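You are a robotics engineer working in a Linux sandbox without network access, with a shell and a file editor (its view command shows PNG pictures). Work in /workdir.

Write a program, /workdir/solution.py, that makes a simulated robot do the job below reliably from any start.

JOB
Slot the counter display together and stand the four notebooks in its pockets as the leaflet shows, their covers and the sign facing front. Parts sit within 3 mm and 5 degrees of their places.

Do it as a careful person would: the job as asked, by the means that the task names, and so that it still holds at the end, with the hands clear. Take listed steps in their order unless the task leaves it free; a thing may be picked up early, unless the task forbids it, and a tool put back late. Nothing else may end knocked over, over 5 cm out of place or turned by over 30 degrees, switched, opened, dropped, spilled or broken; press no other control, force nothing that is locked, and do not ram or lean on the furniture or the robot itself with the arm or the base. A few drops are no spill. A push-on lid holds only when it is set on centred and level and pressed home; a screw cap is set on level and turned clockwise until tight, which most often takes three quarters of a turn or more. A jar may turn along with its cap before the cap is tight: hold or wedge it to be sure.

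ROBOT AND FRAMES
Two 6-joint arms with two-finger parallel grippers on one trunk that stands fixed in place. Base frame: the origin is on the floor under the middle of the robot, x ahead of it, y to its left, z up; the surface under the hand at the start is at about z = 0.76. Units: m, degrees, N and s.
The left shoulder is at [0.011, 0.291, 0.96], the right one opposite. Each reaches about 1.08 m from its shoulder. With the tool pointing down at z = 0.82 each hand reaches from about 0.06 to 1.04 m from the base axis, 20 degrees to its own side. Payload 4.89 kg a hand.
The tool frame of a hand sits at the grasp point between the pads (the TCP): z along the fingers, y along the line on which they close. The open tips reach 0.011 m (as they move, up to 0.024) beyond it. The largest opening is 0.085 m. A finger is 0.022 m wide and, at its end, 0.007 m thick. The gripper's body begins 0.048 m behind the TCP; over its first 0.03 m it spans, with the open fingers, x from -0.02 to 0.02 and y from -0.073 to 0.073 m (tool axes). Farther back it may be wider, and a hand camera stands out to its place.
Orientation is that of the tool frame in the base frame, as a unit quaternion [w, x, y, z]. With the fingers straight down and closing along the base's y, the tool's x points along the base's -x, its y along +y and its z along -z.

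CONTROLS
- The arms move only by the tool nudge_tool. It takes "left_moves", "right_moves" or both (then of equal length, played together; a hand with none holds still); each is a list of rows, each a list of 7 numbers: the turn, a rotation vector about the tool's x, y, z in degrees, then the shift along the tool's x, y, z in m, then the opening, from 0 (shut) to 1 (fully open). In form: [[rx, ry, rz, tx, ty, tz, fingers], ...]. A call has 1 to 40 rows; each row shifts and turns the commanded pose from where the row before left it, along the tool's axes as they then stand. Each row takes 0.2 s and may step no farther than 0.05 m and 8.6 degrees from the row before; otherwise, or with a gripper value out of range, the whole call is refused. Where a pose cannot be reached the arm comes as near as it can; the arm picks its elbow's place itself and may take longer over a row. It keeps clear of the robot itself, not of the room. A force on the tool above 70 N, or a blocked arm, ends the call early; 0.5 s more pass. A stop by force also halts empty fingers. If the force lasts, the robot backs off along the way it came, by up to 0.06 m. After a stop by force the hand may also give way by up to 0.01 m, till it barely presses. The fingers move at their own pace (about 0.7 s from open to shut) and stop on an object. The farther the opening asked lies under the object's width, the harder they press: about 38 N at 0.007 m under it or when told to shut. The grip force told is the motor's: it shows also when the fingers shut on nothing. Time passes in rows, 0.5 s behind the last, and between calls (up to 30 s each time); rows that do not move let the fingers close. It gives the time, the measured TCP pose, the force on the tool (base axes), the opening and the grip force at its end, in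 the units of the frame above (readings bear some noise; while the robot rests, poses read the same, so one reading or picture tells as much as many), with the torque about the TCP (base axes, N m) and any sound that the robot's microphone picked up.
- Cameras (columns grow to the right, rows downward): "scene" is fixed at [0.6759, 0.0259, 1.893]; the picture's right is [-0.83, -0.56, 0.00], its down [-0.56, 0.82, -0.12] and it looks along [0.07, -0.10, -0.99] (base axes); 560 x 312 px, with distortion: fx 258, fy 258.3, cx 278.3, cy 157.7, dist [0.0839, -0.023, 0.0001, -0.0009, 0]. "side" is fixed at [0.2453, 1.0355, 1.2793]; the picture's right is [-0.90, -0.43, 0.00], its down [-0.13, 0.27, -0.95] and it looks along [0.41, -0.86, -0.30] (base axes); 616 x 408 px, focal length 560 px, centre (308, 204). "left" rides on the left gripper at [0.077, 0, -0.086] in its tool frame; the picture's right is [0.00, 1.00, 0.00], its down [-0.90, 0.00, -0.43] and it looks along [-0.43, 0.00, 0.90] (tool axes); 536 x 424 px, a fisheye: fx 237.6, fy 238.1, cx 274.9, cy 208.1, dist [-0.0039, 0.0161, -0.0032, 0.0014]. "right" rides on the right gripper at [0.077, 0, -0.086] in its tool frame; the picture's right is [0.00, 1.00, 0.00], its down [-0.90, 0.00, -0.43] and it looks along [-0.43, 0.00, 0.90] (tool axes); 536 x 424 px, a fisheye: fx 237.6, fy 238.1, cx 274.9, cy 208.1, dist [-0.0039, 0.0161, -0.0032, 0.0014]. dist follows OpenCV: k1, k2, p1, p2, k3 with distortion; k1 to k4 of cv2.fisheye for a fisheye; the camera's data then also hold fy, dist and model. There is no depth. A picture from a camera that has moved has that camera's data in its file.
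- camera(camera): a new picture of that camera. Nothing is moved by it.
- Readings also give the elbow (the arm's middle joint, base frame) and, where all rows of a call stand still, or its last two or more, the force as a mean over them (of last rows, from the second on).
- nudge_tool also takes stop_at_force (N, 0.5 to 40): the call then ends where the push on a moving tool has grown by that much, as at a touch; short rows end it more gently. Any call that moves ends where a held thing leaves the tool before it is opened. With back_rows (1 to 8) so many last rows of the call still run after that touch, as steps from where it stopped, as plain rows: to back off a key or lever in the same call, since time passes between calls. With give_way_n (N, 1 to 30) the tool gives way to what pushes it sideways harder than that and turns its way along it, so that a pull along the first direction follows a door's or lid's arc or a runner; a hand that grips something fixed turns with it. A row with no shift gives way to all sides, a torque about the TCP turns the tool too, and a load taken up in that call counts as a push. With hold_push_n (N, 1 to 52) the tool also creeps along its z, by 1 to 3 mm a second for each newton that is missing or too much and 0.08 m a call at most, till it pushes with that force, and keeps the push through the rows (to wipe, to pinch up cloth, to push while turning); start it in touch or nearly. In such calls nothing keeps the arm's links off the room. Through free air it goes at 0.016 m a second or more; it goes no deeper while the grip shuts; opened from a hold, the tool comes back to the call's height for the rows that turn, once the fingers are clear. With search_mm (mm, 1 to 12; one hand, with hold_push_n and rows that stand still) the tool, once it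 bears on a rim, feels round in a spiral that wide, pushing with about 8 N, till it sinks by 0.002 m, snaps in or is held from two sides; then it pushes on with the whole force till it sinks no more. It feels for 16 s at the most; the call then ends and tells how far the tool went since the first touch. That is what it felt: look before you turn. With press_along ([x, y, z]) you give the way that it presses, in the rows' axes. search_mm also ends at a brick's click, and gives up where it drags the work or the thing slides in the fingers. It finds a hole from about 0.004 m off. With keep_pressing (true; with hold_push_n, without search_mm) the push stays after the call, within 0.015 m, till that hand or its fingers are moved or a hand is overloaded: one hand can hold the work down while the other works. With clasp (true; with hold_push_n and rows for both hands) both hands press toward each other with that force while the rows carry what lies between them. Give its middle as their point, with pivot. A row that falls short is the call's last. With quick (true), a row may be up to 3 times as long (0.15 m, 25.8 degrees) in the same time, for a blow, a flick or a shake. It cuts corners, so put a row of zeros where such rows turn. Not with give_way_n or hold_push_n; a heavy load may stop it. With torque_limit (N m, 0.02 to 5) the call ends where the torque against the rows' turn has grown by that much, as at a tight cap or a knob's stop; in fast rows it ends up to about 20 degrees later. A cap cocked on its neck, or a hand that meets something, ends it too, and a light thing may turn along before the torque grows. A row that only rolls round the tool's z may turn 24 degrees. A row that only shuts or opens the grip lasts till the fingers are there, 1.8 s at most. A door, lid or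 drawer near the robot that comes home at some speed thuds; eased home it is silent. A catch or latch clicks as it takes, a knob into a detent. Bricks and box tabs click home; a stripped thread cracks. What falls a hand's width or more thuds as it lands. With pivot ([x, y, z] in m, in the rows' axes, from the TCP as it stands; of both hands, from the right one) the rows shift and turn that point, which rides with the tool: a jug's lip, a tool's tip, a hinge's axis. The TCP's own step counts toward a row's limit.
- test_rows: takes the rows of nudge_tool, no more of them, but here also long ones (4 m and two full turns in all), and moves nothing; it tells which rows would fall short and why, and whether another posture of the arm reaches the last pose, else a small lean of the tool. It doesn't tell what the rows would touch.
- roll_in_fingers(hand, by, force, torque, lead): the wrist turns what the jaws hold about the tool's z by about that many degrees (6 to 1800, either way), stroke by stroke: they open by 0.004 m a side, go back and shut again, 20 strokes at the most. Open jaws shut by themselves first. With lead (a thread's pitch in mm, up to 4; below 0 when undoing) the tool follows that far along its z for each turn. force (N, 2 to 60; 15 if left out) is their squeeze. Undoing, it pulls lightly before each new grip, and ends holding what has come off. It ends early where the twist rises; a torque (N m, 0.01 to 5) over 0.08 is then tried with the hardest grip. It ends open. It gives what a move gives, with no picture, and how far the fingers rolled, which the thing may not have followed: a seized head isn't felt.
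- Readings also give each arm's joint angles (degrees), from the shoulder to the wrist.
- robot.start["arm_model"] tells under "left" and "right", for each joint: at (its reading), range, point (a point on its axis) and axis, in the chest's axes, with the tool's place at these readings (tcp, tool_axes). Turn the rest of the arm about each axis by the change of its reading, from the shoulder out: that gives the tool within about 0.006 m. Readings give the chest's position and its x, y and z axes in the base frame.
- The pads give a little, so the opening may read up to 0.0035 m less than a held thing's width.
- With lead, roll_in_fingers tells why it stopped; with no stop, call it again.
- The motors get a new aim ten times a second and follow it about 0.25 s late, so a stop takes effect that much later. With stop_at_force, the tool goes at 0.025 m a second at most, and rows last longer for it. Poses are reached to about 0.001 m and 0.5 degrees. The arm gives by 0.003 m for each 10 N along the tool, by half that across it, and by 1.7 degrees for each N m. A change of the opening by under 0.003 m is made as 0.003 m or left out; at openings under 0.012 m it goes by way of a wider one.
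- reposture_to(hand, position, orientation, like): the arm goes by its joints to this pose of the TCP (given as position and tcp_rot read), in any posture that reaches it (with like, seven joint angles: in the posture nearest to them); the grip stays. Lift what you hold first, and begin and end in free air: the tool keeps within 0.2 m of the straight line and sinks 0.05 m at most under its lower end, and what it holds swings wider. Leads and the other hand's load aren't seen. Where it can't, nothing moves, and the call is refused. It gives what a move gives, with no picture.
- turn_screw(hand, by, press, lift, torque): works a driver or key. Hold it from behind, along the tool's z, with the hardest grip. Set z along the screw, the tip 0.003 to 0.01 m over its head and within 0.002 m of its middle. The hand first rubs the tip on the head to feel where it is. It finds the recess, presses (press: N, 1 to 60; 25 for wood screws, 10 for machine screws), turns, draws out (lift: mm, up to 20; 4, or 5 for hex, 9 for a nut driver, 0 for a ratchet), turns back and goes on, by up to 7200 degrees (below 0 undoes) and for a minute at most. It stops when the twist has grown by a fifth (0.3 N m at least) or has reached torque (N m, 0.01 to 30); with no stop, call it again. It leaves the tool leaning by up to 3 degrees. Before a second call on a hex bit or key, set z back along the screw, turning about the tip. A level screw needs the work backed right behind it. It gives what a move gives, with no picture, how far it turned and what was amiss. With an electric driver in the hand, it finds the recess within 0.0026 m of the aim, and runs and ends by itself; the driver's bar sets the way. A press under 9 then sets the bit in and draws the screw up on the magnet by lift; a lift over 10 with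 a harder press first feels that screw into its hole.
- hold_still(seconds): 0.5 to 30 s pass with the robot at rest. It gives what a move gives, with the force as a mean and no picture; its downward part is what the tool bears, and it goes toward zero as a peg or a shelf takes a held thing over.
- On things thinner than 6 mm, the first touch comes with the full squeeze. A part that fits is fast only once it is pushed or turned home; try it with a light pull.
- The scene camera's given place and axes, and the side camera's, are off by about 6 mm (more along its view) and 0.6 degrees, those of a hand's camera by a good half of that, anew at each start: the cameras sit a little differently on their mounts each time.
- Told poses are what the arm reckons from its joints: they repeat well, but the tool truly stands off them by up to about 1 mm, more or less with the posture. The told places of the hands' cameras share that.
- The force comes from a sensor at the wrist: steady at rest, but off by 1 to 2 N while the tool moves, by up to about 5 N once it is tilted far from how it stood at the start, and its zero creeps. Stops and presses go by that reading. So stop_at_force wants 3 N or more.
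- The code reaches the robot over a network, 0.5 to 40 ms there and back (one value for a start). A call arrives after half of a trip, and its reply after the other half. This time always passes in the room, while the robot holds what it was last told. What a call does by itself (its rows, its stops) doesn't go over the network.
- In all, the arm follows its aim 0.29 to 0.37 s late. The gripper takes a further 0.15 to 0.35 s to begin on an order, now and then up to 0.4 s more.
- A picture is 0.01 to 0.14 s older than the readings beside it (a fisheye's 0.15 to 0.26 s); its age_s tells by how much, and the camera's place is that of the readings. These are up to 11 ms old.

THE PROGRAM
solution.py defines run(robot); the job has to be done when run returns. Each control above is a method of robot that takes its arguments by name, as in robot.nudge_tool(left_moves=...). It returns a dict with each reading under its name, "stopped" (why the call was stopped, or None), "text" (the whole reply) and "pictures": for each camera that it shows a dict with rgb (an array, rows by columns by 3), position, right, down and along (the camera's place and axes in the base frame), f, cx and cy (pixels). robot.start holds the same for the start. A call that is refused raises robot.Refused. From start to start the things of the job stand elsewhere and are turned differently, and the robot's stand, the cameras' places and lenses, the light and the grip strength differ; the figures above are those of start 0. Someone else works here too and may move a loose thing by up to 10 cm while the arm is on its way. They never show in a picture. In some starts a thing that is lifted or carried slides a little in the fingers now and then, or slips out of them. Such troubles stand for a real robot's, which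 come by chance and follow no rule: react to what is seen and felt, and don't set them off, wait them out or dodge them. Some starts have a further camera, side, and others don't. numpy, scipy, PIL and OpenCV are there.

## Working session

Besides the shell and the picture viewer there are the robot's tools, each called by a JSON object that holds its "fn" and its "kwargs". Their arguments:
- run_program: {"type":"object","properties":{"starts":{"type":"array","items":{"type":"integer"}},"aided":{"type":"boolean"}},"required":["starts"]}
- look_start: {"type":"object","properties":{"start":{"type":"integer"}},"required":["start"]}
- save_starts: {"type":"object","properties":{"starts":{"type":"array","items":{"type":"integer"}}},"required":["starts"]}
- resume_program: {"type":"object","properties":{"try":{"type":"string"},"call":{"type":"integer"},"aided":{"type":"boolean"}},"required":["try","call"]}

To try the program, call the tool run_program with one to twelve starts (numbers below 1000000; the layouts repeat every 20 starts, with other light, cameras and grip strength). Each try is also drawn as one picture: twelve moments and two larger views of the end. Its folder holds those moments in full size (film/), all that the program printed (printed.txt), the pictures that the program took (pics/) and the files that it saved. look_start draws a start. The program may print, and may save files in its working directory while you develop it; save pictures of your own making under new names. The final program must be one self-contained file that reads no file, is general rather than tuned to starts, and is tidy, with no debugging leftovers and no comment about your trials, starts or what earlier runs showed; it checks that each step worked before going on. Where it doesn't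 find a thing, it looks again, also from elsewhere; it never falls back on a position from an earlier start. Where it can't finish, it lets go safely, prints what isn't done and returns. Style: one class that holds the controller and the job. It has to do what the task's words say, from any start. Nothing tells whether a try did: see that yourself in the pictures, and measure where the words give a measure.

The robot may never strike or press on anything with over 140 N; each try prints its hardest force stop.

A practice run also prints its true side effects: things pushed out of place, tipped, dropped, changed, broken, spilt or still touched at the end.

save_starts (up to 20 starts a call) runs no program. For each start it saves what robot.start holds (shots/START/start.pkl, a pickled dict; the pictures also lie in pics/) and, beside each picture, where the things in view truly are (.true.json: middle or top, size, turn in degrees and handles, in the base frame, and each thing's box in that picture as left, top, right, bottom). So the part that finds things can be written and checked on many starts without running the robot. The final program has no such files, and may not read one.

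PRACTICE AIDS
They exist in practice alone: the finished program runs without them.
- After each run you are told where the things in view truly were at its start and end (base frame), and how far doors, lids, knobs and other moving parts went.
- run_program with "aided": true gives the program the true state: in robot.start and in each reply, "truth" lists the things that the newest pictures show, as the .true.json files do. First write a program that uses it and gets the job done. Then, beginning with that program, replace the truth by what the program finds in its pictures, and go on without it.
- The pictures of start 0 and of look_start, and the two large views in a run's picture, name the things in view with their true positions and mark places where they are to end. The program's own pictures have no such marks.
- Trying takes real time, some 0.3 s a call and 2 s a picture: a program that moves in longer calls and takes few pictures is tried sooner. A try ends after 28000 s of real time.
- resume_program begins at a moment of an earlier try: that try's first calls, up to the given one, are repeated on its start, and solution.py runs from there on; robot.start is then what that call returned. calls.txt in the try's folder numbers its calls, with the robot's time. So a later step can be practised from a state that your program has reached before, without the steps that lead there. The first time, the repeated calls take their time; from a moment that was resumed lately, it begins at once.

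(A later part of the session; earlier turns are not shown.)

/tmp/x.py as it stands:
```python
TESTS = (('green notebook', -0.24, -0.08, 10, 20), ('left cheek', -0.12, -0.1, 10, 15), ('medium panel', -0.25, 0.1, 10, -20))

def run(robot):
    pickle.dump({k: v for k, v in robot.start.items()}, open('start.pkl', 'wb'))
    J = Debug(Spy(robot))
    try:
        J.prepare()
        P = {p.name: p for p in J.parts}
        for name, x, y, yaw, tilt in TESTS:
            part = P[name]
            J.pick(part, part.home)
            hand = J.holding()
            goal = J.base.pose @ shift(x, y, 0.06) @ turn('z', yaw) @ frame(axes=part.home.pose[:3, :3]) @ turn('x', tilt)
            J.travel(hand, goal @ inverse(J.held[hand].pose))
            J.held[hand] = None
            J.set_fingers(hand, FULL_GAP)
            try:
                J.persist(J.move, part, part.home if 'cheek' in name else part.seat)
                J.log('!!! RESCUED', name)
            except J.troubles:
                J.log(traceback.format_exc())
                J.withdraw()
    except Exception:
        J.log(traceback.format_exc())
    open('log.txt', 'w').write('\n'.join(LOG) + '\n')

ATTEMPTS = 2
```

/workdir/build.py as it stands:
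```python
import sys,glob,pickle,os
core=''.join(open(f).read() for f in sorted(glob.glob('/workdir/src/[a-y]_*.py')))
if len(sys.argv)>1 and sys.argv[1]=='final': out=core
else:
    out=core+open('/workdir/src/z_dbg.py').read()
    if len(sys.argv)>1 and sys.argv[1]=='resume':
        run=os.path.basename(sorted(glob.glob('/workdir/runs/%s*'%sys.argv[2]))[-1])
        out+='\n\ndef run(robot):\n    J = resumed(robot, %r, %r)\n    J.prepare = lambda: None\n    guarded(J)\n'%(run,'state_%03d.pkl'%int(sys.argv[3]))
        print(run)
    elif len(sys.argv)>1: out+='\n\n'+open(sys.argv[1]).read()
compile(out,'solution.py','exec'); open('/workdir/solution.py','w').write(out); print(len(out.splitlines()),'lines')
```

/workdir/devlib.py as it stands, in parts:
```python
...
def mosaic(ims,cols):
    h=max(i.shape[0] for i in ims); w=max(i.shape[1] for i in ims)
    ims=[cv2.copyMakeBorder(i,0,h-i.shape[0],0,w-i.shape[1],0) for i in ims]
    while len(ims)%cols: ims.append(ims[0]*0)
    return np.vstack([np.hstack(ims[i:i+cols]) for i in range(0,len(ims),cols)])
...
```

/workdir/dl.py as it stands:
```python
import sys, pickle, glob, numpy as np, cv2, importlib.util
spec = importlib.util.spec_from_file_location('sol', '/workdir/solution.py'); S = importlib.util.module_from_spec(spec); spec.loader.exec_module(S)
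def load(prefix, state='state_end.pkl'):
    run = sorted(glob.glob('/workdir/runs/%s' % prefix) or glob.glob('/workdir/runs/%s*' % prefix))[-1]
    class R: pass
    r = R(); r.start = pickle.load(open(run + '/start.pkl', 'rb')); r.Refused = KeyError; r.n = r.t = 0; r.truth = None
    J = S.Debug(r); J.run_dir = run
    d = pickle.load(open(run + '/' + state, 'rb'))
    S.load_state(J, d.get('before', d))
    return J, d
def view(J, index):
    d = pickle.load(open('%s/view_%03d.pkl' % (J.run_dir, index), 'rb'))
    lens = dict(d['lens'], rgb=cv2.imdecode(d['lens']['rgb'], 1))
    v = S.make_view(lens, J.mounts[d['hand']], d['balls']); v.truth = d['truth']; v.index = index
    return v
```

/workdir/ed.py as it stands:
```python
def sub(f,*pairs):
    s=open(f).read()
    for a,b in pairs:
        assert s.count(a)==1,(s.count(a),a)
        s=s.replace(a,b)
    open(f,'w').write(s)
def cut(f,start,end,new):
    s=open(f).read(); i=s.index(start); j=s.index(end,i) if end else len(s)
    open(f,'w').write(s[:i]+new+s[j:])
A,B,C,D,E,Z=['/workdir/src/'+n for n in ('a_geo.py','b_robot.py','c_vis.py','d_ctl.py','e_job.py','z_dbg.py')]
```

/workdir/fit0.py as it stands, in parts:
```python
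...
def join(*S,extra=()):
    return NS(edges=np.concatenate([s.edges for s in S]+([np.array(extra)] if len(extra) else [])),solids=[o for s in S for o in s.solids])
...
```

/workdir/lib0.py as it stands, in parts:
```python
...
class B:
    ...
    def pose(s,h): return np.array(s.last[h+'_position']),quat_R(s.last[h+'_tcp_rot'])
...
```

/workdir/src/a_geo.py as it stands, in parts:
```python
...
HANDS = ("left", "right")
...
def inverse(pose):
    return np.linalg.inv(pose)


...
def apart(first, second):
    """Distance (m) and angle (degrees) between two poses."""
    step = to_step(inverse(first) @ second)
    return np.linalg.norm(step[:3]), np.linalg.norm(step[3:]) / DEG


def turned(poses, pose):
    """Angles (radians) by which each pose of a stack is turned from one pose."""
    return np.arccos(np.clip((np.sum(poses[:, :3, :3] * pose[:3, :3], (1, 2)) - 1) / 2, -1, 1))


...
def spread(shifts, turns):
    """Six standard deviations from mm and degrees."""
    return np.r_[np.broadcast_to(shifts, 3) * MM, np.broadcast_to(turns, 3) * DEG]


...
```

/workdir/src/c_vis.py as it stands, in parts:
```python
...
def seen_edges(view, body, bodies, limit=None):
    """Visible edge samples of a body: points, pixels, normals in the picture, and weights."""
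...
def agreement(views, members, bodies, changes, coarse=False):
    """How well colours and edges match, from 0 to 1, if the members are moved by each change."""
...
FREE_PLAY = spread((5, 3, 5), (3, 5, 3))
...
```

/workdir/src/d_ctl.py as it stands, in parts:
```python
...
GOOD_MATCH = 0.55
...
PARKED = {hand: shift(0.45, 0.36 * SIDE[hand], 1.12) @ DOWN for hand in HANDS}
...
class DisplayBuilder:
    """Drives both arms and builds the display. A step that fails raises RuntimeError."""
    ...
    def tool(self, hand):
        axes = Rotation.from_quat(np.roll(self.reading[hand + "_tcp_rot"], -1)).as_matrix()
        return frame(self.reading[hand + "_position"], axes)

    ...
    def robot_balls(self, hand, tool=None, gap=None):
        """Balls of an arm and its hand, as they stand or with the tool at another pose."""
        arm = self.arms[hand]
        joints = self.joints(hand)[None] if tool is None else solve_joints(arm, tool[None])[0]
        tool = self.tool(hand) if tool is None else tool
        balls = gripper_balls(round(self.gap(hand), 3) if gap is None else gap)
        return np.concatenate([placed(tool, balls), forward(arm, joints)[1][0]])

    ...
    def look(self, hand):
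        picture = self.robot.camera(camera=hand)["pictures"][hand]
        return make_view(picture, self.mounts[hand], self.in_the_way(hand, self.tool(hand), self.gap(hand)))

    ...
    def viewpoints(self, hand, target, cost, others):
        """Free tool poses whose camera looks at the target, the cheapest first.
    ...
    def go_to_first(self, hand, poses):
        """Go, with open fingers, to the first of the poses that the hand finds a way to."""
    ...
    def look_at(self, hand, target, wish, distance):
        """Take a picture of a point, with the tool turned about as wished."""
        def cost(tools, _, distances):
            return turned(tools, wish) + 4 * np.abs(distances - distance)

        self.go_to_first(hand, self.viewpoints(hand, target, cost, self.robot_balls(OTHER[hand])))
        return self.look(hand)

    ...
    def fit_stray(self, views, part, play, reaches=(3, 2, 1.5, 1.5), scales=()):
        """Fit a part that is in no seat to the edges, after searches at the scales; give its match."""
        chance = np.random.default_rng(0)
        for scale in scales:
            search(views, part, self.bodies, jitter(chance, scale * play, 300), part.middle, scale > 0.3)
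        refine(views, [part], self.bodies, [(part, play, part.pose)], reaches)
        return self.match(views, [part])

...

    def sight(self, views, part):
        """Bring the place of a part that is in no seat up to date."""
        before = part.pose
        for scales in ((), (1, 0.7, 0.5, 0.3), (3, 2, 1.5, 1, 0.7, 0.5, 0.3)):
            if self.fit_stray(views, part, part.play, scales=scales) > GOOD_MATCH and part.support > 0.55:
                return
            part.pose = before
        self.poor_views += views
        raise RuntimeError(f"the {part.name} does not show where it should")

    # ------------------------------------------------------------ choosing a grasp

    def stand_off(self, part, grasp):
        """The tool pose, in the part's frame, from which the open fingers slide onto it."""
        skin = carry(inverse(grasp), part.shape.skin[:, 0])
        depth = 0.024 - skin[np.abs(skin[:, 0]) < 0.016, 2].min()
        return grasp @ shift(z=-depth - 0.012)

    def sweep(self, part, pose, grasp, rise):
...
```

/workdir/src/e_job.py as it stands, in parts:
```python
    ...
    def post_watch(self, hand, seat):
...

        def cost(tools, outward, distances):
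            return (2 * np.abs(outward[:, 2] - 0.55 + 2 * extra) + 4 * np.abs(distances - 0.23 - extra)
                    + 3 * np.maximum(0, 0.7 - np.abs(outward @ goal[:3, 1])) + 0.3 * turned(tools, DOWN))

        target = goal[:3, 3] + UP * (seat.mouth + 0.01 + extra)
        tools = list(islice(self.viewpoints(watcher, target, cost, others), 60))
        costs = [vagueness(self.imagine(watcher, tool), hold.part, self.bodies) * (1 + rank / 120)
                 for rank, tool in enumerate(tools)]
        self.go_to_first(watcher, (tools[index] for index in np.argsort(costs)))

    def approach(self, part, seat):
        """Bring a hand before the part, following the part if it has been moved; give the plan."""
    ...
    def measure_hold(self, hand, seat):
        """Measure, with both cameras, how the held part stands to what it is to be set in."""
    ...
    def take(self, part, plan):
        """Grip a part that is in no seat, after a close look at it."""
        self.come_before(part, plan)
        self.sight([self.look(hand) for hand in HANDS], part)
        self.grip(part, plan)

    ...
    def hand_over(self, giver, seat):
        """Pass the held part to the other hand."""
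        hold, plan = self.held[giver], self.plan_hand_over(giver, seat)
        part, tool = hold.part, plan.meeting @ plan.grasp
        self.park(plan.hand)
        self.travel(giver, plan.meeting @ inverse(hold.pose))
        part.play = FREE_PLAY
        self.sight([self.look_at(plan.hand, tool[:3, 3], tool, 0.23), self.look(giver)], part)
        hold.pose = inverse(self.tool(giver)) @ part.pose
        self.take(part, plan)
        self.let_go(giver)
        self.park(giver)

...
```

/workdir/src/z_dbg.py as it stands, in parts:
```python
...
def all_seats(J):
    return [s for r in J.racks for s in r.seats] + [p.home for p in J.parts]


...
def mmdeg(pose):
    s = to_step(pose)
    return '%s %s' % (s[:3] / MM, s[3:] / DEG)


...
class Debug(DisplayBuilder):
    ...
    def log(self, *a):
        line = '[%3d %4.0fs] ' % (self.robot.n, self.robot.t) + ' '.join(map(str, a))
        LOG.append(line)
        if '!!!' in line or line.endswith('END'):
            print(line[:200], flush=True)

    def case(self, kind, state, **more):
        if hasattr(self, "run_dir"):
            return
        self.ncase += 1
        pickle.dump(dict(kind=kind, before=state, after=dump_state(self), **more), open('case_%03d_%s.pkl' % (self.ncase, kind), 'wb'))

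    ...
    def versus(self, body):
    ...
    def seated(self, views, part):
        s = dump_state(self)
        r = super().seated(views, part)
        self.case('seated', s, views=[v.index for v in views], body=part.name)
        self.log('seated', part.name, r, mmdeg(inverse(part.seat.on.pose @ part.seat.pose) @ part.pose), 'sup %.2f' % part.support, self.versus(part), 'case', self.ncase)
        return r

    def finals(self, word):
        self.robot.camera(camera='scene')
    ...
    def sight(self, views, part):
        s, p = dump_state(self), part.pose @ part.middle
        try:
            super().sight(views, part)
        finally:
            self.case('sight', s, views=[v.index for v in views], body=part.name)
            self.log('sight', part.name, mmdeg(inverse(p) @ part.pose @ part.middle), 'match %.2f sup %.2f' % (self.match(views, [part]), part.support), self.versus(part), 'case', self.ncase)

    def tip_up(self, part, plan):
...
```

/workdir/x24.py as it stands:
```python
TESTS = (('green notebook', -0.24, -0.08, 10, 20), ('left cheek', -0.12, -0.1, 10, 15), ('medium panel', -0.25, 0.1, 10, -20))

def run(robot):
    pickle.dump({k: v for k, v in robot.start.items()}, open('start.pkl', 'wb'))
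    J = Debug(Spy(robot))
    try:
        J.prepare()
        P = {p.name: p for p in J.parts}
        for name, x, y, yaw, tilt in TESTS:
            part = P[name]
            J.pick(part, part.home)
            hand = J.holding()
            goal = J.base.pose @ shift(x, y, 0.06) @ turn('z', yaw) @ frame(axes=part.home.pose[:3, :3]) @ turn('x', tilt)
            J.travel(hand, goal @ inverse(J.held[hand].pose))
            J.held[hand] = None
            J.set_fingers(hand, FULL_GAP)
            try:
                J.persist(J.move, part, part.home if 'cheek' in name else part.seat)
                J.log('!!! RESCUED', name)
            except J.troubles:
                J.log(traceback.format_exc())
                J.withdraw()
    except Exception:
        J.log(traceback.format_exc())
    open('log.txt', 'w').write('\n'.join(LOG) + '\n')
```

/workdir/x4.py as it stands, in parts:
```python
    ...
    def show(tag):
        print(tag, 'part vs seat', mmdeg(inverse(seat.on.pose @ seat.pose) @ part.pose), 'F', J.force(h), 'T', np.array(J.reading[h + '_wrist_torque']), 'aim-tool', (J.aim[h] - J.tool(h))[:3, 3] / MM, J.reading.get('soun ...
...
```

{"fn": "run_program", "kwargs": {"starts": [9], "aided": true}}

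```text
start 9: the program ran to its end; ended at 725 s after 228 calls; force stops 0; side effects: none; picture: runs/022_start9/film.png
truly, at the start (base frame, m): plywood cheek middle [0.8, -0.2, 0.816], turned -85.0 degrees; plywood cheek middle [0.803, -0.239, 0.816], turned -85.0 degrees; plywood cheek middle [0.806, -0.279, 0.816], turned -85.0 degrees; low cross panel middle [0.657, 0.229, 0.795], turned -56.0 degrees; medium cross panel middle [0.698, 0.257, 0.808], turned -56.0 degrees; tall cross panel middle [0.739, 0.285, 0.82], turned -56.0 degrees; display sign middle [0.778, 0.312, 0.881], turned -56.0 degrees; green display notebook middle [0.749, -0.399, 0.841], turned -88.0 degrees; purple display notebook middle [0.799, -0.397, 0.841], turned -88.0 degrees; red display notebook middle [0.848, -0.395, 0.841], turned -88.0 degrees; orange display notebook middle [0.898, -0.393, 0.841], turned -88.0 degrees; panel holder middle [0.719, 0.271, 0.775], turned -56.0 degrees
truly, at the end (base frame, m): plywood cheek middle [0.649, -0.198, 0.762], turned -156.0 degrees; plywood cheek middle [0.803, -0.24, 0.816], turned -85.0 degrees; plywood cheek middle [0.807, -0.28, 0.816], turned -85.0 degrees; low cross panel middle [0.657, 0.229, 0.795], turned -56.0 degrees; medium cross panel middle [0.545, 0.072, 0.762], turned -81.0 degrees; tall cross panel middle [0.739, 0.285, 0.82], turned -56.0 degrees; display sign middle [0.778, 0.312, 0.881], turned -56.0 degrees; green display notebook middle [0.749, -0.401, 0.841], turned -87.0 degrees; purple display notebook middle [0.799, -0.397, 0.841], turned -88.0 degrees; red display notebook middle [0.848, -0.395, 0.841], turned -88.0 degrees; orange display notebook middle [0.898, -0.393,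 0.841], turned -88.0 degrees; panel holder middle [0.719, 0.271, 0.775], turned -56.0 degrees
[ 57  147s] !!! hunt green notebook True at [ 423.33 -126.03  762.  ] normal [-0.  0.  1.] up [-0.98 -0.18  0.  ] sup 0.72 vs truth [-0.67 -0.03 -2.  ] yaw 0.1 tilt 90 case 15
[ 57  147s] !!! tip_up left along [0.98 0.18 0.  ] cost 0.05 final False
[ 82  256s] !!! hand_over from left
[ 89  274s] !!! FAIL RuntimeError('the green notebook does not show where it should')
the green notebook does not show where it should; trying again
[ 89  274s] !!! hand_over from left
[117  348s] !!! FAIL RuntimeError('the green notebook does not show in the fingers')
[153  447s] !!! hunt left cheek True at [ 649.52 -198.6   760.49] normal [0. 0. 1.] up [ 0.19 -0.98  0.  ] sup 0.76 vs truth [ 0.52 -0.6  -1.51] yaw -13.3 tilt 90 case 28
[158  474s] !!! FAIL RuntimeError('the left cheek does not show where it should')
the left cheek does not show where it should; trying again
[172  515s] !!! hunt left cheek True at [ 649.46 -198.07  760.49] normal [-0.  0.  1.] up [ 0.19 -0.98  0.  ] sup 0.71 vs truth [ 0.46 -0.07 -1.51] yaw -13.2 tilt 90 case 33
[176  541s] !!! FAIL RuntimeError('the left cheek does not show where it should')
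[203  618s] !!! hunt medium panel True at [545.24  72.1  760.5 ] normal [-0. -0. -1.] up [ 0.99  0.15 -0.  ] sup 0.86 vs truth [ 0.24  0.1  -1.5 ] yaw -0.1 tilt 90 case 39
[206  645s] !!! FAIL RuntimeError('the medium panel does not show where it should')
the medium panel does not show where it should; trying again
[222  690s] !!! hunt medium panel True at [545.02  71.98 760.49] normal [ 0.  0. -1.] up [0.99 0.15 0.  ] sup 0.82 vs truth [ 0.02 -0.02 -1.51] yaw -0.2 tilt 90 case 43
[226  717s] !!! FAIL RuntimeError('the medium panel does not show where it should')
```

```bash
cd /workdir && cut -c1-260 runs/022_start9/log.txt | grep -v '^ \|Traceback\|^$' | sed -n '12,120p'
```

```text
[ 37   91s] locate notebook rack True agree [0.8  0.72] sup [0.72 0.78 0.63 0.77 0.71] moved [ 0.82  0.1  -0.17] [ 0.01 -0.04 -0.25] vs truth [-0.92 -0.69 -1.37] yaw 0.7 tilt 0 case 12
[ 40   99s] locate notebook rack True agree [0.8 0.7] sup [0.6  0.72 0.71 0.74 0.81] moved [ 0.22 -0.69  0.62] [ 0.04  0.   -0.14] vs truth [-1.61 -0.94 -0.75] yaw 0.6 tilt 0 case 13
[ 43  105s] grip right x 0 z 0 lean 0 flip 1 gap 7.2 force 41.1 final True
[ 47  118s] === MOVE green notebook to notebook rack right x 0 z -15 lean 0 flip 1 cost 0.30
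[ 57  147s] locate base True agree [0.86 0.77] sup [0.79] moved [0.35 0.92 0.16] [ 0.04  0.02 -0.2 ]  case 14
[ 57  147s] !!! hunt green notebook True at [ 423.33 -126.03  762.  ] normal [-0.  0.  1.] up [-0.98 -0.18  0.  ] sup 0.72 vs truth [-0.67 -0.03 -2.  ] yaw 0.1 tilt 90 case 15
[ 57  147s] !!! tip_up left along [0.98 0.18 0.  ] cost 0.05 final False
[ 62  174s] touch_down left [0.03 0.1  2.33] [-0.1  0.6  0. ]
[ 67  200s] touch_down right [0.1  0.32 1.41] [-0.6 -0.1  1. ]
[ 69  212s]   send right 38 {'stop_at_force': 25} err [ 0.57  0.52 -4.3 ] [0.02 0.06 0.12] F [ 2.8  0.5 13.4] gap 0.0  []
[ 70  214s] take left faces F [ 0.7  0.1 -0.4] [ 2.8  0.6 12.9]
[ 74  233s] sight green notebook [ 2.84 -1.59 -0.23] [-1.18  2.48  0.19] match 0.61 sup 0.80 vs truth [ 1.98 -2.66 -1.47] yaw 0.5 tilt 166 case 16
[ 77  240s] grip left x -18 z -96 lean 120 flip 1 gap 7.2 force 40.9 final False
[ 78  243s]   send right 9 {} err [-0.44  0.31  3.93] [0.02 0.04 0.08] F [-0.4  1.1  1.6] gap 0.0  []
[ 82  256s] !!! hand_over from left
[ 89  274s] sight green notebook [ 0.  0. -0.] [ 0. -0. -0.] match 0.44 sup 0.52 vs truth [-0.23 -1.58 -2.04] yaw 6.4 tilt 79 case 17
[ 89  274s] !!! FAIL RuntimeError('the green notebook does not show where it should')
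[ 89  274s] === MOVE green notebook to notebook rack right x 0 z -15 lean 0 flip 1 cost 0.65
[ 89  274s] !!! hand_over from left
[ 93  287s] sight green notebook [-2.24 -0.64  0.28] [-0.11 -2.73  0.07] match 0.63 sup 0.80 vs truth [-1.31 -0.7  -0.15] yaw 0.2 tilt 79 case 18
[ 93  287s] take right faces F [-0.5 -1.  -1.8] [-2.1  0.  -2.2]
[ 98  305s] sight green notebook [-2.14  0.26 -0.08] [-0.15 -1.68 -0.22] match 0.61 sup 0.74 vs truth [-1.41  0.    1.89] yaw -3.6 tilt 79 case 19
[101  310s] grip right x 0 z 0 lean 0 flip 0 gap 7.2 force 40.2 final True
[111  344s] hold green notebook vs seat [-1.41 -1.   53.62] [-0.12  2.   -0.3 ] | in hand [-1.58 -0.21 -2.05] [-0.09  2.08 -0.17] | holder [-0.84  0.96 -0.98] [-0.05  0.09 -0.01] sup 0.56 0.64 case 20
[114  347s] hold green notebook vs seat [ 0.61 -0.65 35.03] [-0.34 -0.23 -0.  ] | in hand [-0.48 -0.18 -2.22] [-0.06 -0.03 -0.24] | holder [-0.45 -0.39  0.65] [0.03 0.01 0.03] sup 0.57 0.65 case 21
[117  348s] hold green notebook vs seat [ 0.65  0.78 38.39] [ 0.1  -0.18  0.08] | in hand [ 0. -0.  0.] [0. 0. 0.] | holder [ 0.21 -0.22  0.29] [ 0.04 -0.06 -0.07] sup 0.53 0.63 case 22
[117  348s] !!! FAIL RuntimeError('the green notebook does not show in the fingers')
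RuntimeError: the green notebook does not show in the fingers
[123  361s] hold green notebook vs seat [-0.07  0.66 55.66] [ 0.14 -0.2   0.09] | in hand [ 0. -0.  0.] [0. 0. 0.] | holder [ 0.39  0.02 -0.61] [-0.04  0.03 -0.01] sup 0.48 0.67 case 23
[132  394s] locate cheek rack True agree [0.95 0.59] sup [0.57 0.79 0.69 0.65] moved [-0.49 -0.78 -0.32] [ 0.01  0.02 -0.03] vs truth [-1.87 -1.54 -1.21] yaw -0.2 tilt 0 case 24
[135  402s] locate cheek rack True agree [0.95 0.66] sup [0.52 0.84 0.76 0.73] moved [0.28 0.24 0.35] [ 0.02 -0.03  0.08] vs truth [-1.61 -1.28 -0.86] yaw -0.1 tilt 0 case 25
[138  408s] grip right x 12 z -7 lean 0 flip 0 gap 4.1 force 36.4 final True
[142  419s] === MOVE left cheek to base right x 6 z -15 lean 0 flip 0 cost 0.07
[153  447s] locate base True agree [0.89 0.82] sup [0.87] moved [ 0.02 -0.16 -0.1 ] [0.02 0.01 0.12] vs truth [ 0.19  0.15 -1.45] yaw -0.0 tilt 0 case 26
[153  447s] locate cheek rack True agree [0.95 0.56] sup [0.57 0.66 0.68] moved [ 0.43 -0.12 -0.12] [-0.08 -0.01  0.14] vs truth [-1.17 -0.34 -0.99] yaw 0.1 tilt 0 case 27
[153  447s] !!! hunt left cheek True at [ 649.52 -198.6   760.49] normal [0. 0. 1.] up [ 0.19 -0.98  0.  ] sup 0.76 vs truth [ 0.52 -0.6  -1.51] yaw -13.3 tilt 90 case 28
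[153  447s] take left edges F [-0.7  0.6 -0.3] [-0.3  0.   0.6]
[158  474s] sight left cheek [ 0.  0. -0.] [0. 0. 0.] match 0.71 sup 0.51 vs truth [ 0.52 -0.6  -1.51] yaw -13.3 tilt 90 case 29
[158  474s] !!! FAIL RuntimeError('the left cheek does not show where it should')
[158  474s] === MOVE left cheek to base None x 0 z -96 lean 180 flip 0 cost inf
[172  515s] locate base True agree [0.91 0.79] sup [0.85] moved [0.08 0.4  0.26] [-0.02  0.01 -0.01] vs truth [ 0.28  0.56 -1.19] yaw -0.0 tilt 0 case 30
[172  515s] locate notebook rack True agree [0.88 0.65] sup [0.68 0.73 0.74 0.65 0.74] moved [0.07 0.43 1.23] [-0.03 -0.05  0.  ] vs truth [ 0.18 -0.3  -0.17] yaw 0.5 tilt 0 case 31
[172  515s] locate cheek rack True agree [0.95 0.53] sup [0.57 0.68 0.64] moved [0.23 0.11 0.23] [ 0.02 -0.01  0.07] vs truth [-0.96 -0.21 -0.75] yaw 0.1 tilt 0 case 32
[172  515s] !!! hunt left cheek True at [ 649.46 -198.07  760.49] normal [-0.  0.  1.] up [ 0.19 -0.98  0.  ] sup 0.71 vs truth [ 0.46 -0.07 -1.51] yaw -13.2 tilt 90 case 33
[172  515s] take left edges F [-0.2 -0.5 -0.5] [-0.2 -0.2  0.5]
[176  541s] sight left cheek [ 0.  0. -0.] [-0.  0.  0.] match 0.68 sup 0.48 vs truth [ 0.46 -0.07 -1.51] yaw -13.2 tilt 90 case 34
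[176  541s] !!! FAIL RuntimeError('the left cheek does not show where it should')
RuntimeError: the left cheek does not show where it should
[180  554s] locate panel rack True agree [0.87 0.7 ] sup [0.49 0.71 0.88 0.68 0.81] moved [ 0.12 -1.12  1.16] [ 0.   -0.08  0.02] vs truth [-1.07  0.48 -0.56] yaw 0.3 tilt 0 case 35
[184  565s] locate panel rack True agree [0.88 0.65] sup [0.47 0.74 0.75 0.77 0.61] moved [0.12 0.11 0.32] [-0.03  0.06  0.  ] vs truth [-0.89  0.44 -0.23] yaw 0.3 tilt 0 case 36
[187  571s] grip left x 0 z 0 lean 0 flip 0 gap 4.1 force 37.1 final True
[190  582s] === MOVE medium panel to panel rack left x 0 z 0 lean 0 flip 0 cost 0.32
[203  618s] locate base True agree [0.88 0.79] sup [0.79] moved [-0.13 -0.87 -0.41] [-0.06 -0.04 -0.11]  case 37
[203  618s] locate panel rack True agree [0.93 0.62] sup [0.64 0.75 0.72 0.81] moved [ 0.37  1.03 -1.54] [0.1  0.01 0.06]  case 38
[203  618s] !!! hunt medium panel True at [545.24  72.1  760.5 ] normal [-0. -0. -1.] up [ 0.99  0.15 -0.  ] sup 0.86 vs truth [ 0.24  0.1  -1.5 ] yaw -0.1 tilt 90 case 39
[203  618s] take left edges F [-0.8  0.9 -0.9] [ 0.1  0.2 -0.1]
[206  645s] sight medium panel [-0.  0. -0.] [-0.  0.  0.] match 0.80 sup 0.53 vs truth [ 0.24  0.1  -1.5 ] yaw -0.1 tilt 90 case 40
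[206  645s] !!! FAIL RuntimeError('the medium panel does not show where it should')
[206  645s] === MOVE medium panel to panel rack None x 0 z -80 lean 180 flip 0 cost inf
[222  690s] locate base True agree [0.87 0.77] sup [0.82] moved [-0.06  0.09  0.34] [-0.01  0.01  0.14] vs truth [ 0.07 -0.19 -1.26] yaw -0.0 tilt 0 case 41
[222  690s] locate panel rack True agree [0.93 0.64] sup [0.64 0.74 0.71 0.83] moved [-0.26  0.15  0.21] [0.   0.02 0.02] vs truth [ 0.12  0.99 -1.57] yaw 0.4 tilt 0 case 42
[222  690s] !!! hunt medium panel True at [545.02  71.98 760.49] normal [ 0.  0. -1.] up [0.99 0.15 0.  ] sup 0.82 vs truth [ 0.02 -0.02 -1.51] yaw -0.2 tilt 90 case 43
[222  690s] take left edges F [-0.7  1.7 -0.7] [-0.5  0.4 -0.2]
[226  717s] sight medium panel [-0.  0. -0.] [-0. -0. -0.] match 0.80 sup 0.53 vs truth [ 0.02 -0.02 -1.51] yaw -0.2 tilt 90 case 44
[226  717s] !!! FAIL RuntimeError('the medium panel does not show where it should')
RuntimeError: the medium panel does not show where it should
```

View /workdir/runs/022_start9/film.png

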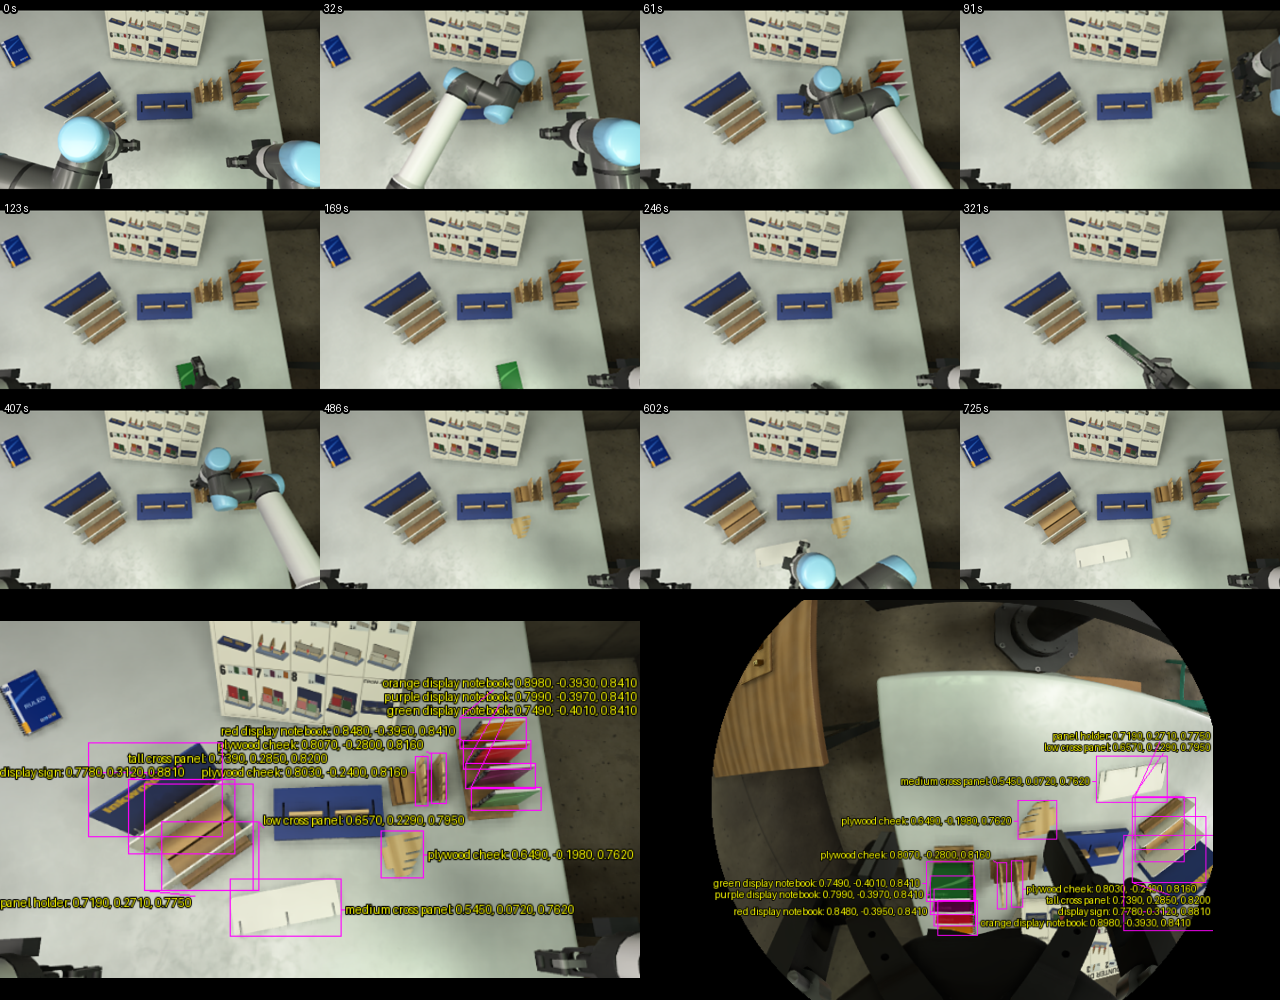

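```bash
cd /workdir && cat > t_sight.py <<'EOF'
from dl import *
import os,time
exec(open('devlib.py').read().split('def mosaic')[1].join(['def mosaic','']))
ims=[]
for f in sorted(sum([glob.glob('runs/%s*/case_*_sight.pkl'%a) if ':' not in a else glob.glob('runs/%s*/case_%03d_*.pkl'%(a.split(':')[0],int(a.split(':')[1]))) for a in sys.argv[1:]],[])):
    run,c=f.split('/')[1:]
    J,d=load(run,c)
    V=[view(J,i) for i in d['views']]; t=time.time(); ok=True
    try:
        if d['kind']=='hold':
            part=J.held[d['hand']].part; it=iter(V); J.look=lambda h: next(it); p=part.pose@part.middle
            J.check_hold=lambda h:None
            S.DisplayBuilder.measure_hold(J,d['hand'],S.all_seats(J)[d['seat']])
        else:
            part=[p for p in J.parts if p.name==d['body']][0]; p=part.pose@part.middle
            S.DisplayBuilder.sight(J,V,part)
    except RuntimeError as e: ok=False
    t=time.time()-t
    J.robot.truth=sum([v.truth or [] for v in V],[])
    print(run,c[5:8],part.name,ok,[S.agreement([v],[part],J.bodies,S.STILL)[:,0] for v in V],'sup %.2f'%part.support,S.mmdeg(S.inverse(p)@part.pose@part.middle),J.versus(part),'%.0fs'%t,flush=True)
    for v in V[:4]:
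        im=v.lens['rgb'][...,::-1].copy(); px=S.seen_edges(v,part,J.bodies)[1]
        for u in px: cv2.circle(im,tuple(np.round(u).astype(int)),0,(0,0,255) if part.colour!='red' else (255,255,0))
        ims.append(cv2.resize(im,None,fx=1,fy=1))
cv2.imwrite('v/show.png',mosaic(ims,3 if len(ims)%3==0 and 0 else 2 if len(ims)<5 else 4))
EOF
python3 build.py; python3 t_sight.py 022_start9:17 022_start9:22 022_start9:29 022_start9:40
```

```text
2375 lines
022_start9 017 green notebook False [array([0.49, 0.38]), array([0.34, 0.  ])] sup 0.52 [ 0.  0. -0.] [ 0. -0. -0.] vs truth [-0.23 -1.58 -2.04] yaw 6.4 tilt 79 0s
022_start9 022 green notebook False [array([0.35, 0.53]), array([0.89, 0.38])] sup 0.53 [ 0.  0. -0.] [0. 0. 0.] vs truth [ 0.25  1.38 -4.03] yaw -0.4 tilt 1 1s
022_start9 029 left cheek False [array([0.93, 0.43]), array([0.93, 0.44])] sup 0.51 [ 0.  0. -0.] [0. 0. 0.] vs truth [ 0.52 -0.6  -1.51] yaw -13.3 tilt 90 0s
022_start9 040 medium panel False [array([0.98, 0.61]), array([0.97, 0.55])] sup 0.53 [-0.  0. -0.] [-0.  0.  0.] vs truth [ 0.24  0.1  -1.5 ] yaw -0.1 tilt 90 0s
```

View /workdir/v/show.png

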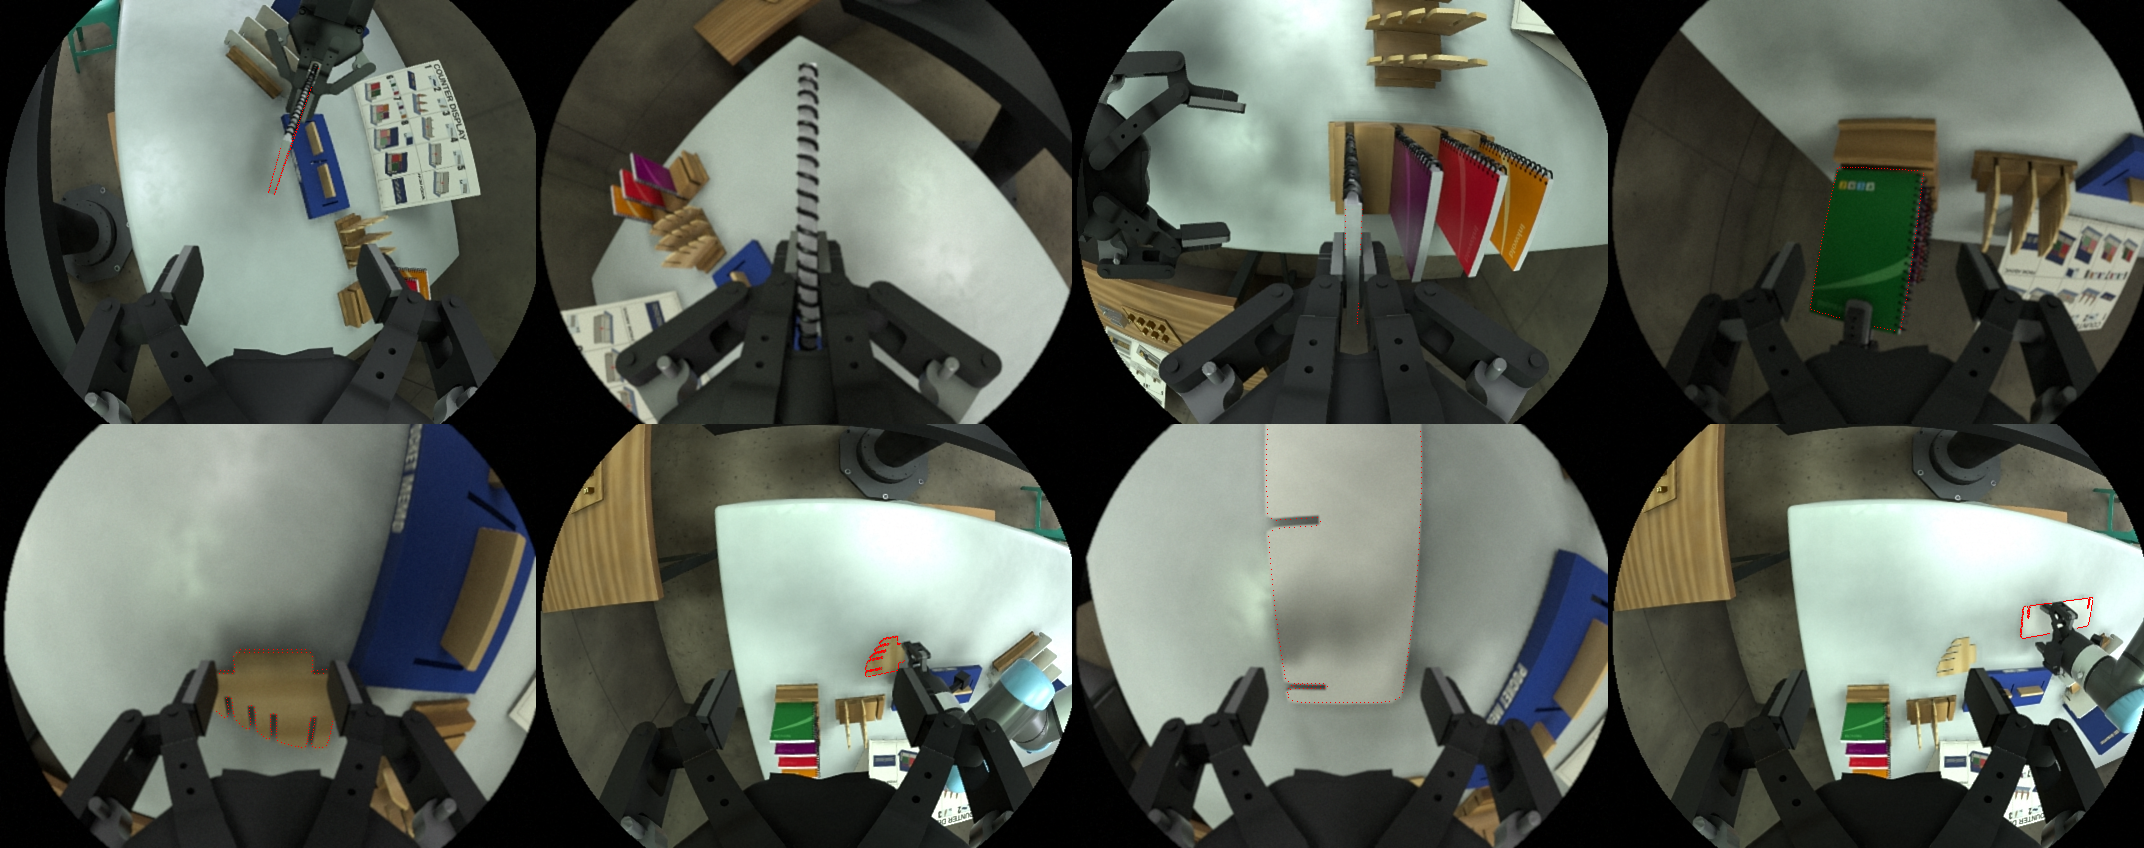

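```bash
cd /workdir && cat > /tmp/e2.py <<'EOF'
from ed import *
cut(D,'    def sight(','    # ------------------------------------------------------------ choosing a grasp','''    def sight(self, views, part):
        """Bring the place of a part that is in no seat up to date; tell whether the views show it."""
        before, play = part.pose, np.maximum(part.play, spread(1, 0.3))
        for scales in ((), (1, 0.7, 0.5, 0.3), (3, 2, 1.5, 1, 0.7, 0.5, 0.3)):
            if self.fit_stray(views, part, play, (4, 3, 2, 1.5), scales) > GOOD_MATCH and part.support > 0.5:
                return True
            part.pose = before
        return False

''')
sub(E,('''        self.sight([self.look(hand) for hand in HANDS], part)
''','''        near = [hand for hand in HANDS if apart(self.aim[hand], PARKED[hand])[0] > 0.01]
        self.sight([self.look(hand) for hand in near], part)
'''),
('''        part.play = FREE_PLAY
        self.sight([self.look_at(plan.hand, tool[:3, 3], tool, 0.23), self.look(giver)], part)
''','''
        def cost(tools, outward, distances):
            return turned(tools, tool) + 4 * np.abs(distances - 0.25) - 3 * np.abs(outward @ part.pose[:3, 1])

        middle, part.play = (part.pose @ part.middle)[:3, 3], FREE_PLAY
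        self.go_to_first(plan.hand, self.viewpoints(plan.hand, middle, cost, self.robot_balls(giver)))
        views = [self.look(plan.hand), self.look(giver)]
        if not self.sight(views, part):
            self.poor_views.append(views[0])
            raise RuntimeError(f"the {part.name} does not show in the fingers")
'''))
sub(Z,('''        try:
            super().sight(views, part)
        finally:
            self.case('sight', s, views=[v.index for v in views], body=part.name)
            self.log('sight', part.name, mmdeg(''','''        r = super().sight(views, part)
        if True:
            self.case('sight', s, views=[v.index for v in views], body=part.name)
            self.log('sight', r, part.name, mmdeg('''),
('''self.versus(part), 'case', self.ncase)

    def tip_up''','''self.versus(part), 'case', self.ncase)
        return r

    def tip_up'''))
EOF
PYTHONPATH=. python3 /tmp/e2.py && python3 build.py && sed -i 's/            S.DisplayBuilder.sight(J,V,part)/            V=V if not d["kind"]=="sight" else [v for v in V if S.np.linalg.norm(v.told[:3,3]-part.pose[:3,3])<0.33]; ok=S.DisplayBuilder.sight(J,V,part)/' t_sight.py && python3 t_sight.py 022_start9
sed -i "s/^TESTS = .*/TESTS = (('left cheek', -0.12, -0.1, 10, 15), ('medium panel', -0.25, 0.1, 10, -20), ('tall panel', -0.2, 0.0, 10, 20), ('sign', -0.2, 0.0, 0, 20))/" x24.py; (cat x24.py; echo; echo "ATTEMPTS = 3") > /tmp/x.py; python3 build.py /tmp/x.py
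```

```text
2383 lines
022_start9 016 green notebook True [array([0.36, 0.  ]), array([0.43, 0.77])] sup 0.80 [ 2.88 -1.6  -0.08] [-1.19  2.47  0.18] vs truth [ 1.97 -2.71 -1.62] yaw 0.5 tilt 166 0s
022_start9 017 green notebook False [array([0.34, 0.  ])] sup 0.00 [ 0.  0. -0.] [ 0. -0. -0.] vs truth [-0.23 -1.58 -2.04] yaw 6.4 tilt 79 0s
022_start9 018 green notebook True [array([0.72, 0.57]), array([0.34, 0.  ])] sup 0.80 [-2.23 -0.64  0.27] [-0.11 -2.71  0.07] vs truth [-1.3  -0.7  -0.16] yaw 0.3 tilt 79 0s
022_start9 019 green notebook True [array([0.34, 0.  ]), array([0.57, 0.65])] sup 0.72 [-1.26  0.31  0.89] [-0.11 -0.99 -0.29] vs truth [-1.84 -1.07  1.29] yaw -2.3 tilt 79 0s
022_start9 029 left cheek False [array([0.93, 0.43])] sup 0.47 [ 0.  0. -0.] [0. 0. 0.] vs truth [ 0.52 -0.6  -1.51] yaw -13.3 tilt 90 0s
022_start9 034 left cheek False [array([0.93, 0.37])] sup 0.43 [ 0.  0. -0.] [-0.  0.  0.] vs truth [ 0.46 -0.07 -1.51] yaw -13.2 tilt 90 0s
022_start9 040 medium panel True [array([0.98, 0.77])] sup 0.79 [-0.84 -2.13 -0.42] [ 0.15  0.06 -0.02] vs truth [-0.31  0.87  0.63] yaw -0.2 tilt 90 0s
022_start9 044 medium panel True [array([0.98, 0.76])] sup 0.78 [-0.89 -2.11 -0.38] [ 0.15  0.04 -0.05] vs truth [-0.49  0.8   0.6 ] yaw -0.2 tilt 90 0s
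2412 lines
```

{"fn": "run_program", "kwargs": {"starts": [9], "aided": true}}

```text
start 9: the program ran to its end; ended at 1333 s after 368 calls; force stops 0; side effects: none; picture: runs/023_start9/film.png
truly, at the start (base frame, m): plywood cheek middle [0.8, -0.2, 0.816], turned -85.0 degrees; plywood cheek middle [0.803, -0.239, 0.816], turned -85.0 degrees; plywood cheek middle [0.806, -0.279, 0.816], turned -85.0 degrees; low cross panel middle [0.657, 0.229, 0.795], turned -56.0 degrees; medium cross panel middle [0.698, 0.257, 0.808], turned -56.0 degrees; tall cross panel middle [0.739, 0.285, 0.82], turned -56.0 degrees; display sign middle [0.778, 0.312, 0.881], turned -56.0 degrees; green display notebook middle [0.749, -0.399, 0.841], turned -88.0 degrees; purple display notebook middle [0.799, -0.397, 0.841], turned -88.0 degrees; red display notebook middle [0.848, -0.395, 0.841], turned -88.0 degrees; orange display notebook middle [0.898, -0.393, 0.841], turned -88.0 degrees; panel holder middle [0.719, 0.271, 0.775], turned -56.0 degrees
truly, at the end (base frame, m): plywood cheek middle [0.665, -0.209, 0.762], turned -147.0 degrees; plywood cheek middle [0.803, -0.24, 0.816], turned -85.0 degrees; plywood cheek middle [0.806, -0.28, 0.816], turned -85.0 degrees; low cross panel middle [0.657, 0.229, 0.795], turned -56.0 degrees; medium cross panel middle [0.699, 0.256, 0.808], turned -56.0 degrees; tall cross panel middle [0.465, -0.027, 0.762], turned -80.0 degrees; display sign middle [0.527, 0.079, 0.765], turned -57.0 degrees; green display notebook middle [0.749, -0.399, 0.841], turned -88.0 degrees; purple display notebook middle [0.799, -0.397, 0.841], turned -88.0 degrees; red display notebook middle [0.848, -0.395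, 0.841], turned -88.0 degrees; orange display notebook middle [0.898, -0.393, 0.841], turned -88.0 degrees; panel holder middle [0.719, 0.271, 0.775], turned -56.0 degrees
ft cheek True at [ 666.32 -217.76  760.65] normal [-0. -0.  1.] up [ 0.34 -0.94  0.  ] sup 0.69 vs truth [ 0.32 -0.76 -1.35] yaw -6.2 tilt 90 case 24
[116  390s] !!! tip_up left along [ 0.34 -0.94  0.  ] cost 0.05 final True
[128  454s] !!! FAIL RuntimeError('the fingers pass the edge of the left cheek')
[160  544s] !!! hunt medium panel True at [542.68  88.02 760.67] normal [-0.  0. -1.] up [ 1.   0.1 -0. ] sup 0.87 vs truth [ 0.68  0.02 -1.33] yaw 0.5 tilt 90 case 29
[171  609s] !!! hand_over from right
[203  686s] !!! RESCUED medium panel
[238  785s] !!! hunt tall panel True at [500.94 -28.38 760.67] normal [0. 0. 1.] up [-1.   -0.07  0.  ] sup 0.85 vs truth [-0.06 -0.38 -1.33] yaw -0.1 tilt 90 case 40
[238  785s] !!! tip_up right along [1.   0.07 0.  ] cost 0.05 final False
[251  867s] !!! FAIL RuntimeError('the fingers pass the edge of the tall panel')
the fingers pass the edge of the tall panel; trying again
[263  903s] !!! hunt tall panel True at [488.44 -27.82 760.66] normal [0. 0. 1.] up [-0.99 -0.1   0.  ] sup 0.83 vs truth [ 0.44  0.18 -1.34] yaw -0.1 tilt 90 case 42
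[263  903s] !!! tip_up right along [0.99 0.1  0.  ] cost 0.05 final False
[278  992s] !!! FAIL RuntimeError('the fingers pass the edge of the tall panel')
the fingers pass the edge of the tall panel; trying again
[292 1032s] !!! hunt tall panel True at [476.57 -27.21 760.66] normal [-0.  0.  1.] up [-0.99 -0.14 -0.  ] sup 0.82 vs truth [-0.43 -0.21 -1.34] yaw -0.1 tilt 90 case 44
[292 1032s] !!! tip_up right along [0.99 0.14 0.  ] cost 0.04 final False
[308 1122s] !!! FAIL RuntimeError('the fingers pass the edge of the tall panel')
[325 1172s] ### MOVED display base [0.75, -0.03, 0.785] -90.0 -> [0.759, -0.03, 0.785] -94.0
[339 1210s] !!! hunt sign True at [527.5   78.82 763.87] normal [0.02 0.   1.  ] up [-0.83 -0.55  0.02] sup 0.88 vs truth [ 0.5  -0.18 -1.13] yaw 0.5 tilt 89 case 48
[339 1210s] !!! FAIL LookupError('the sign cannot be taken up')
the sign cannot be taken up; trying again
[352 1261s] !!! hunt sign True at [527.52  78.58 763.72] normal [0.02 0.01 1.  ] up [-0.83 -0.55  0.02] sup 0.91 vs truth [ 0.52 -0.42 -1.28] yaw 0.4 tilt 89 case 51
[352 1261s] !!! FAIL LookupError('the sign cannot be taken up')
the sign cannot be taken up; trying again
[367 1315s] !!! hunt sign True at [527.54  78.52 763.73] normal [0.02 0.01 1.  ] up [-0.83 -0.55  0.02] sup 0.90 vs truth [ 0.54 -0.48 -1.27] yaw 0.4 tilt 89 case 54
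[367 1315s] !!! FAIL LookupError('the sign cannot be taken up')
```

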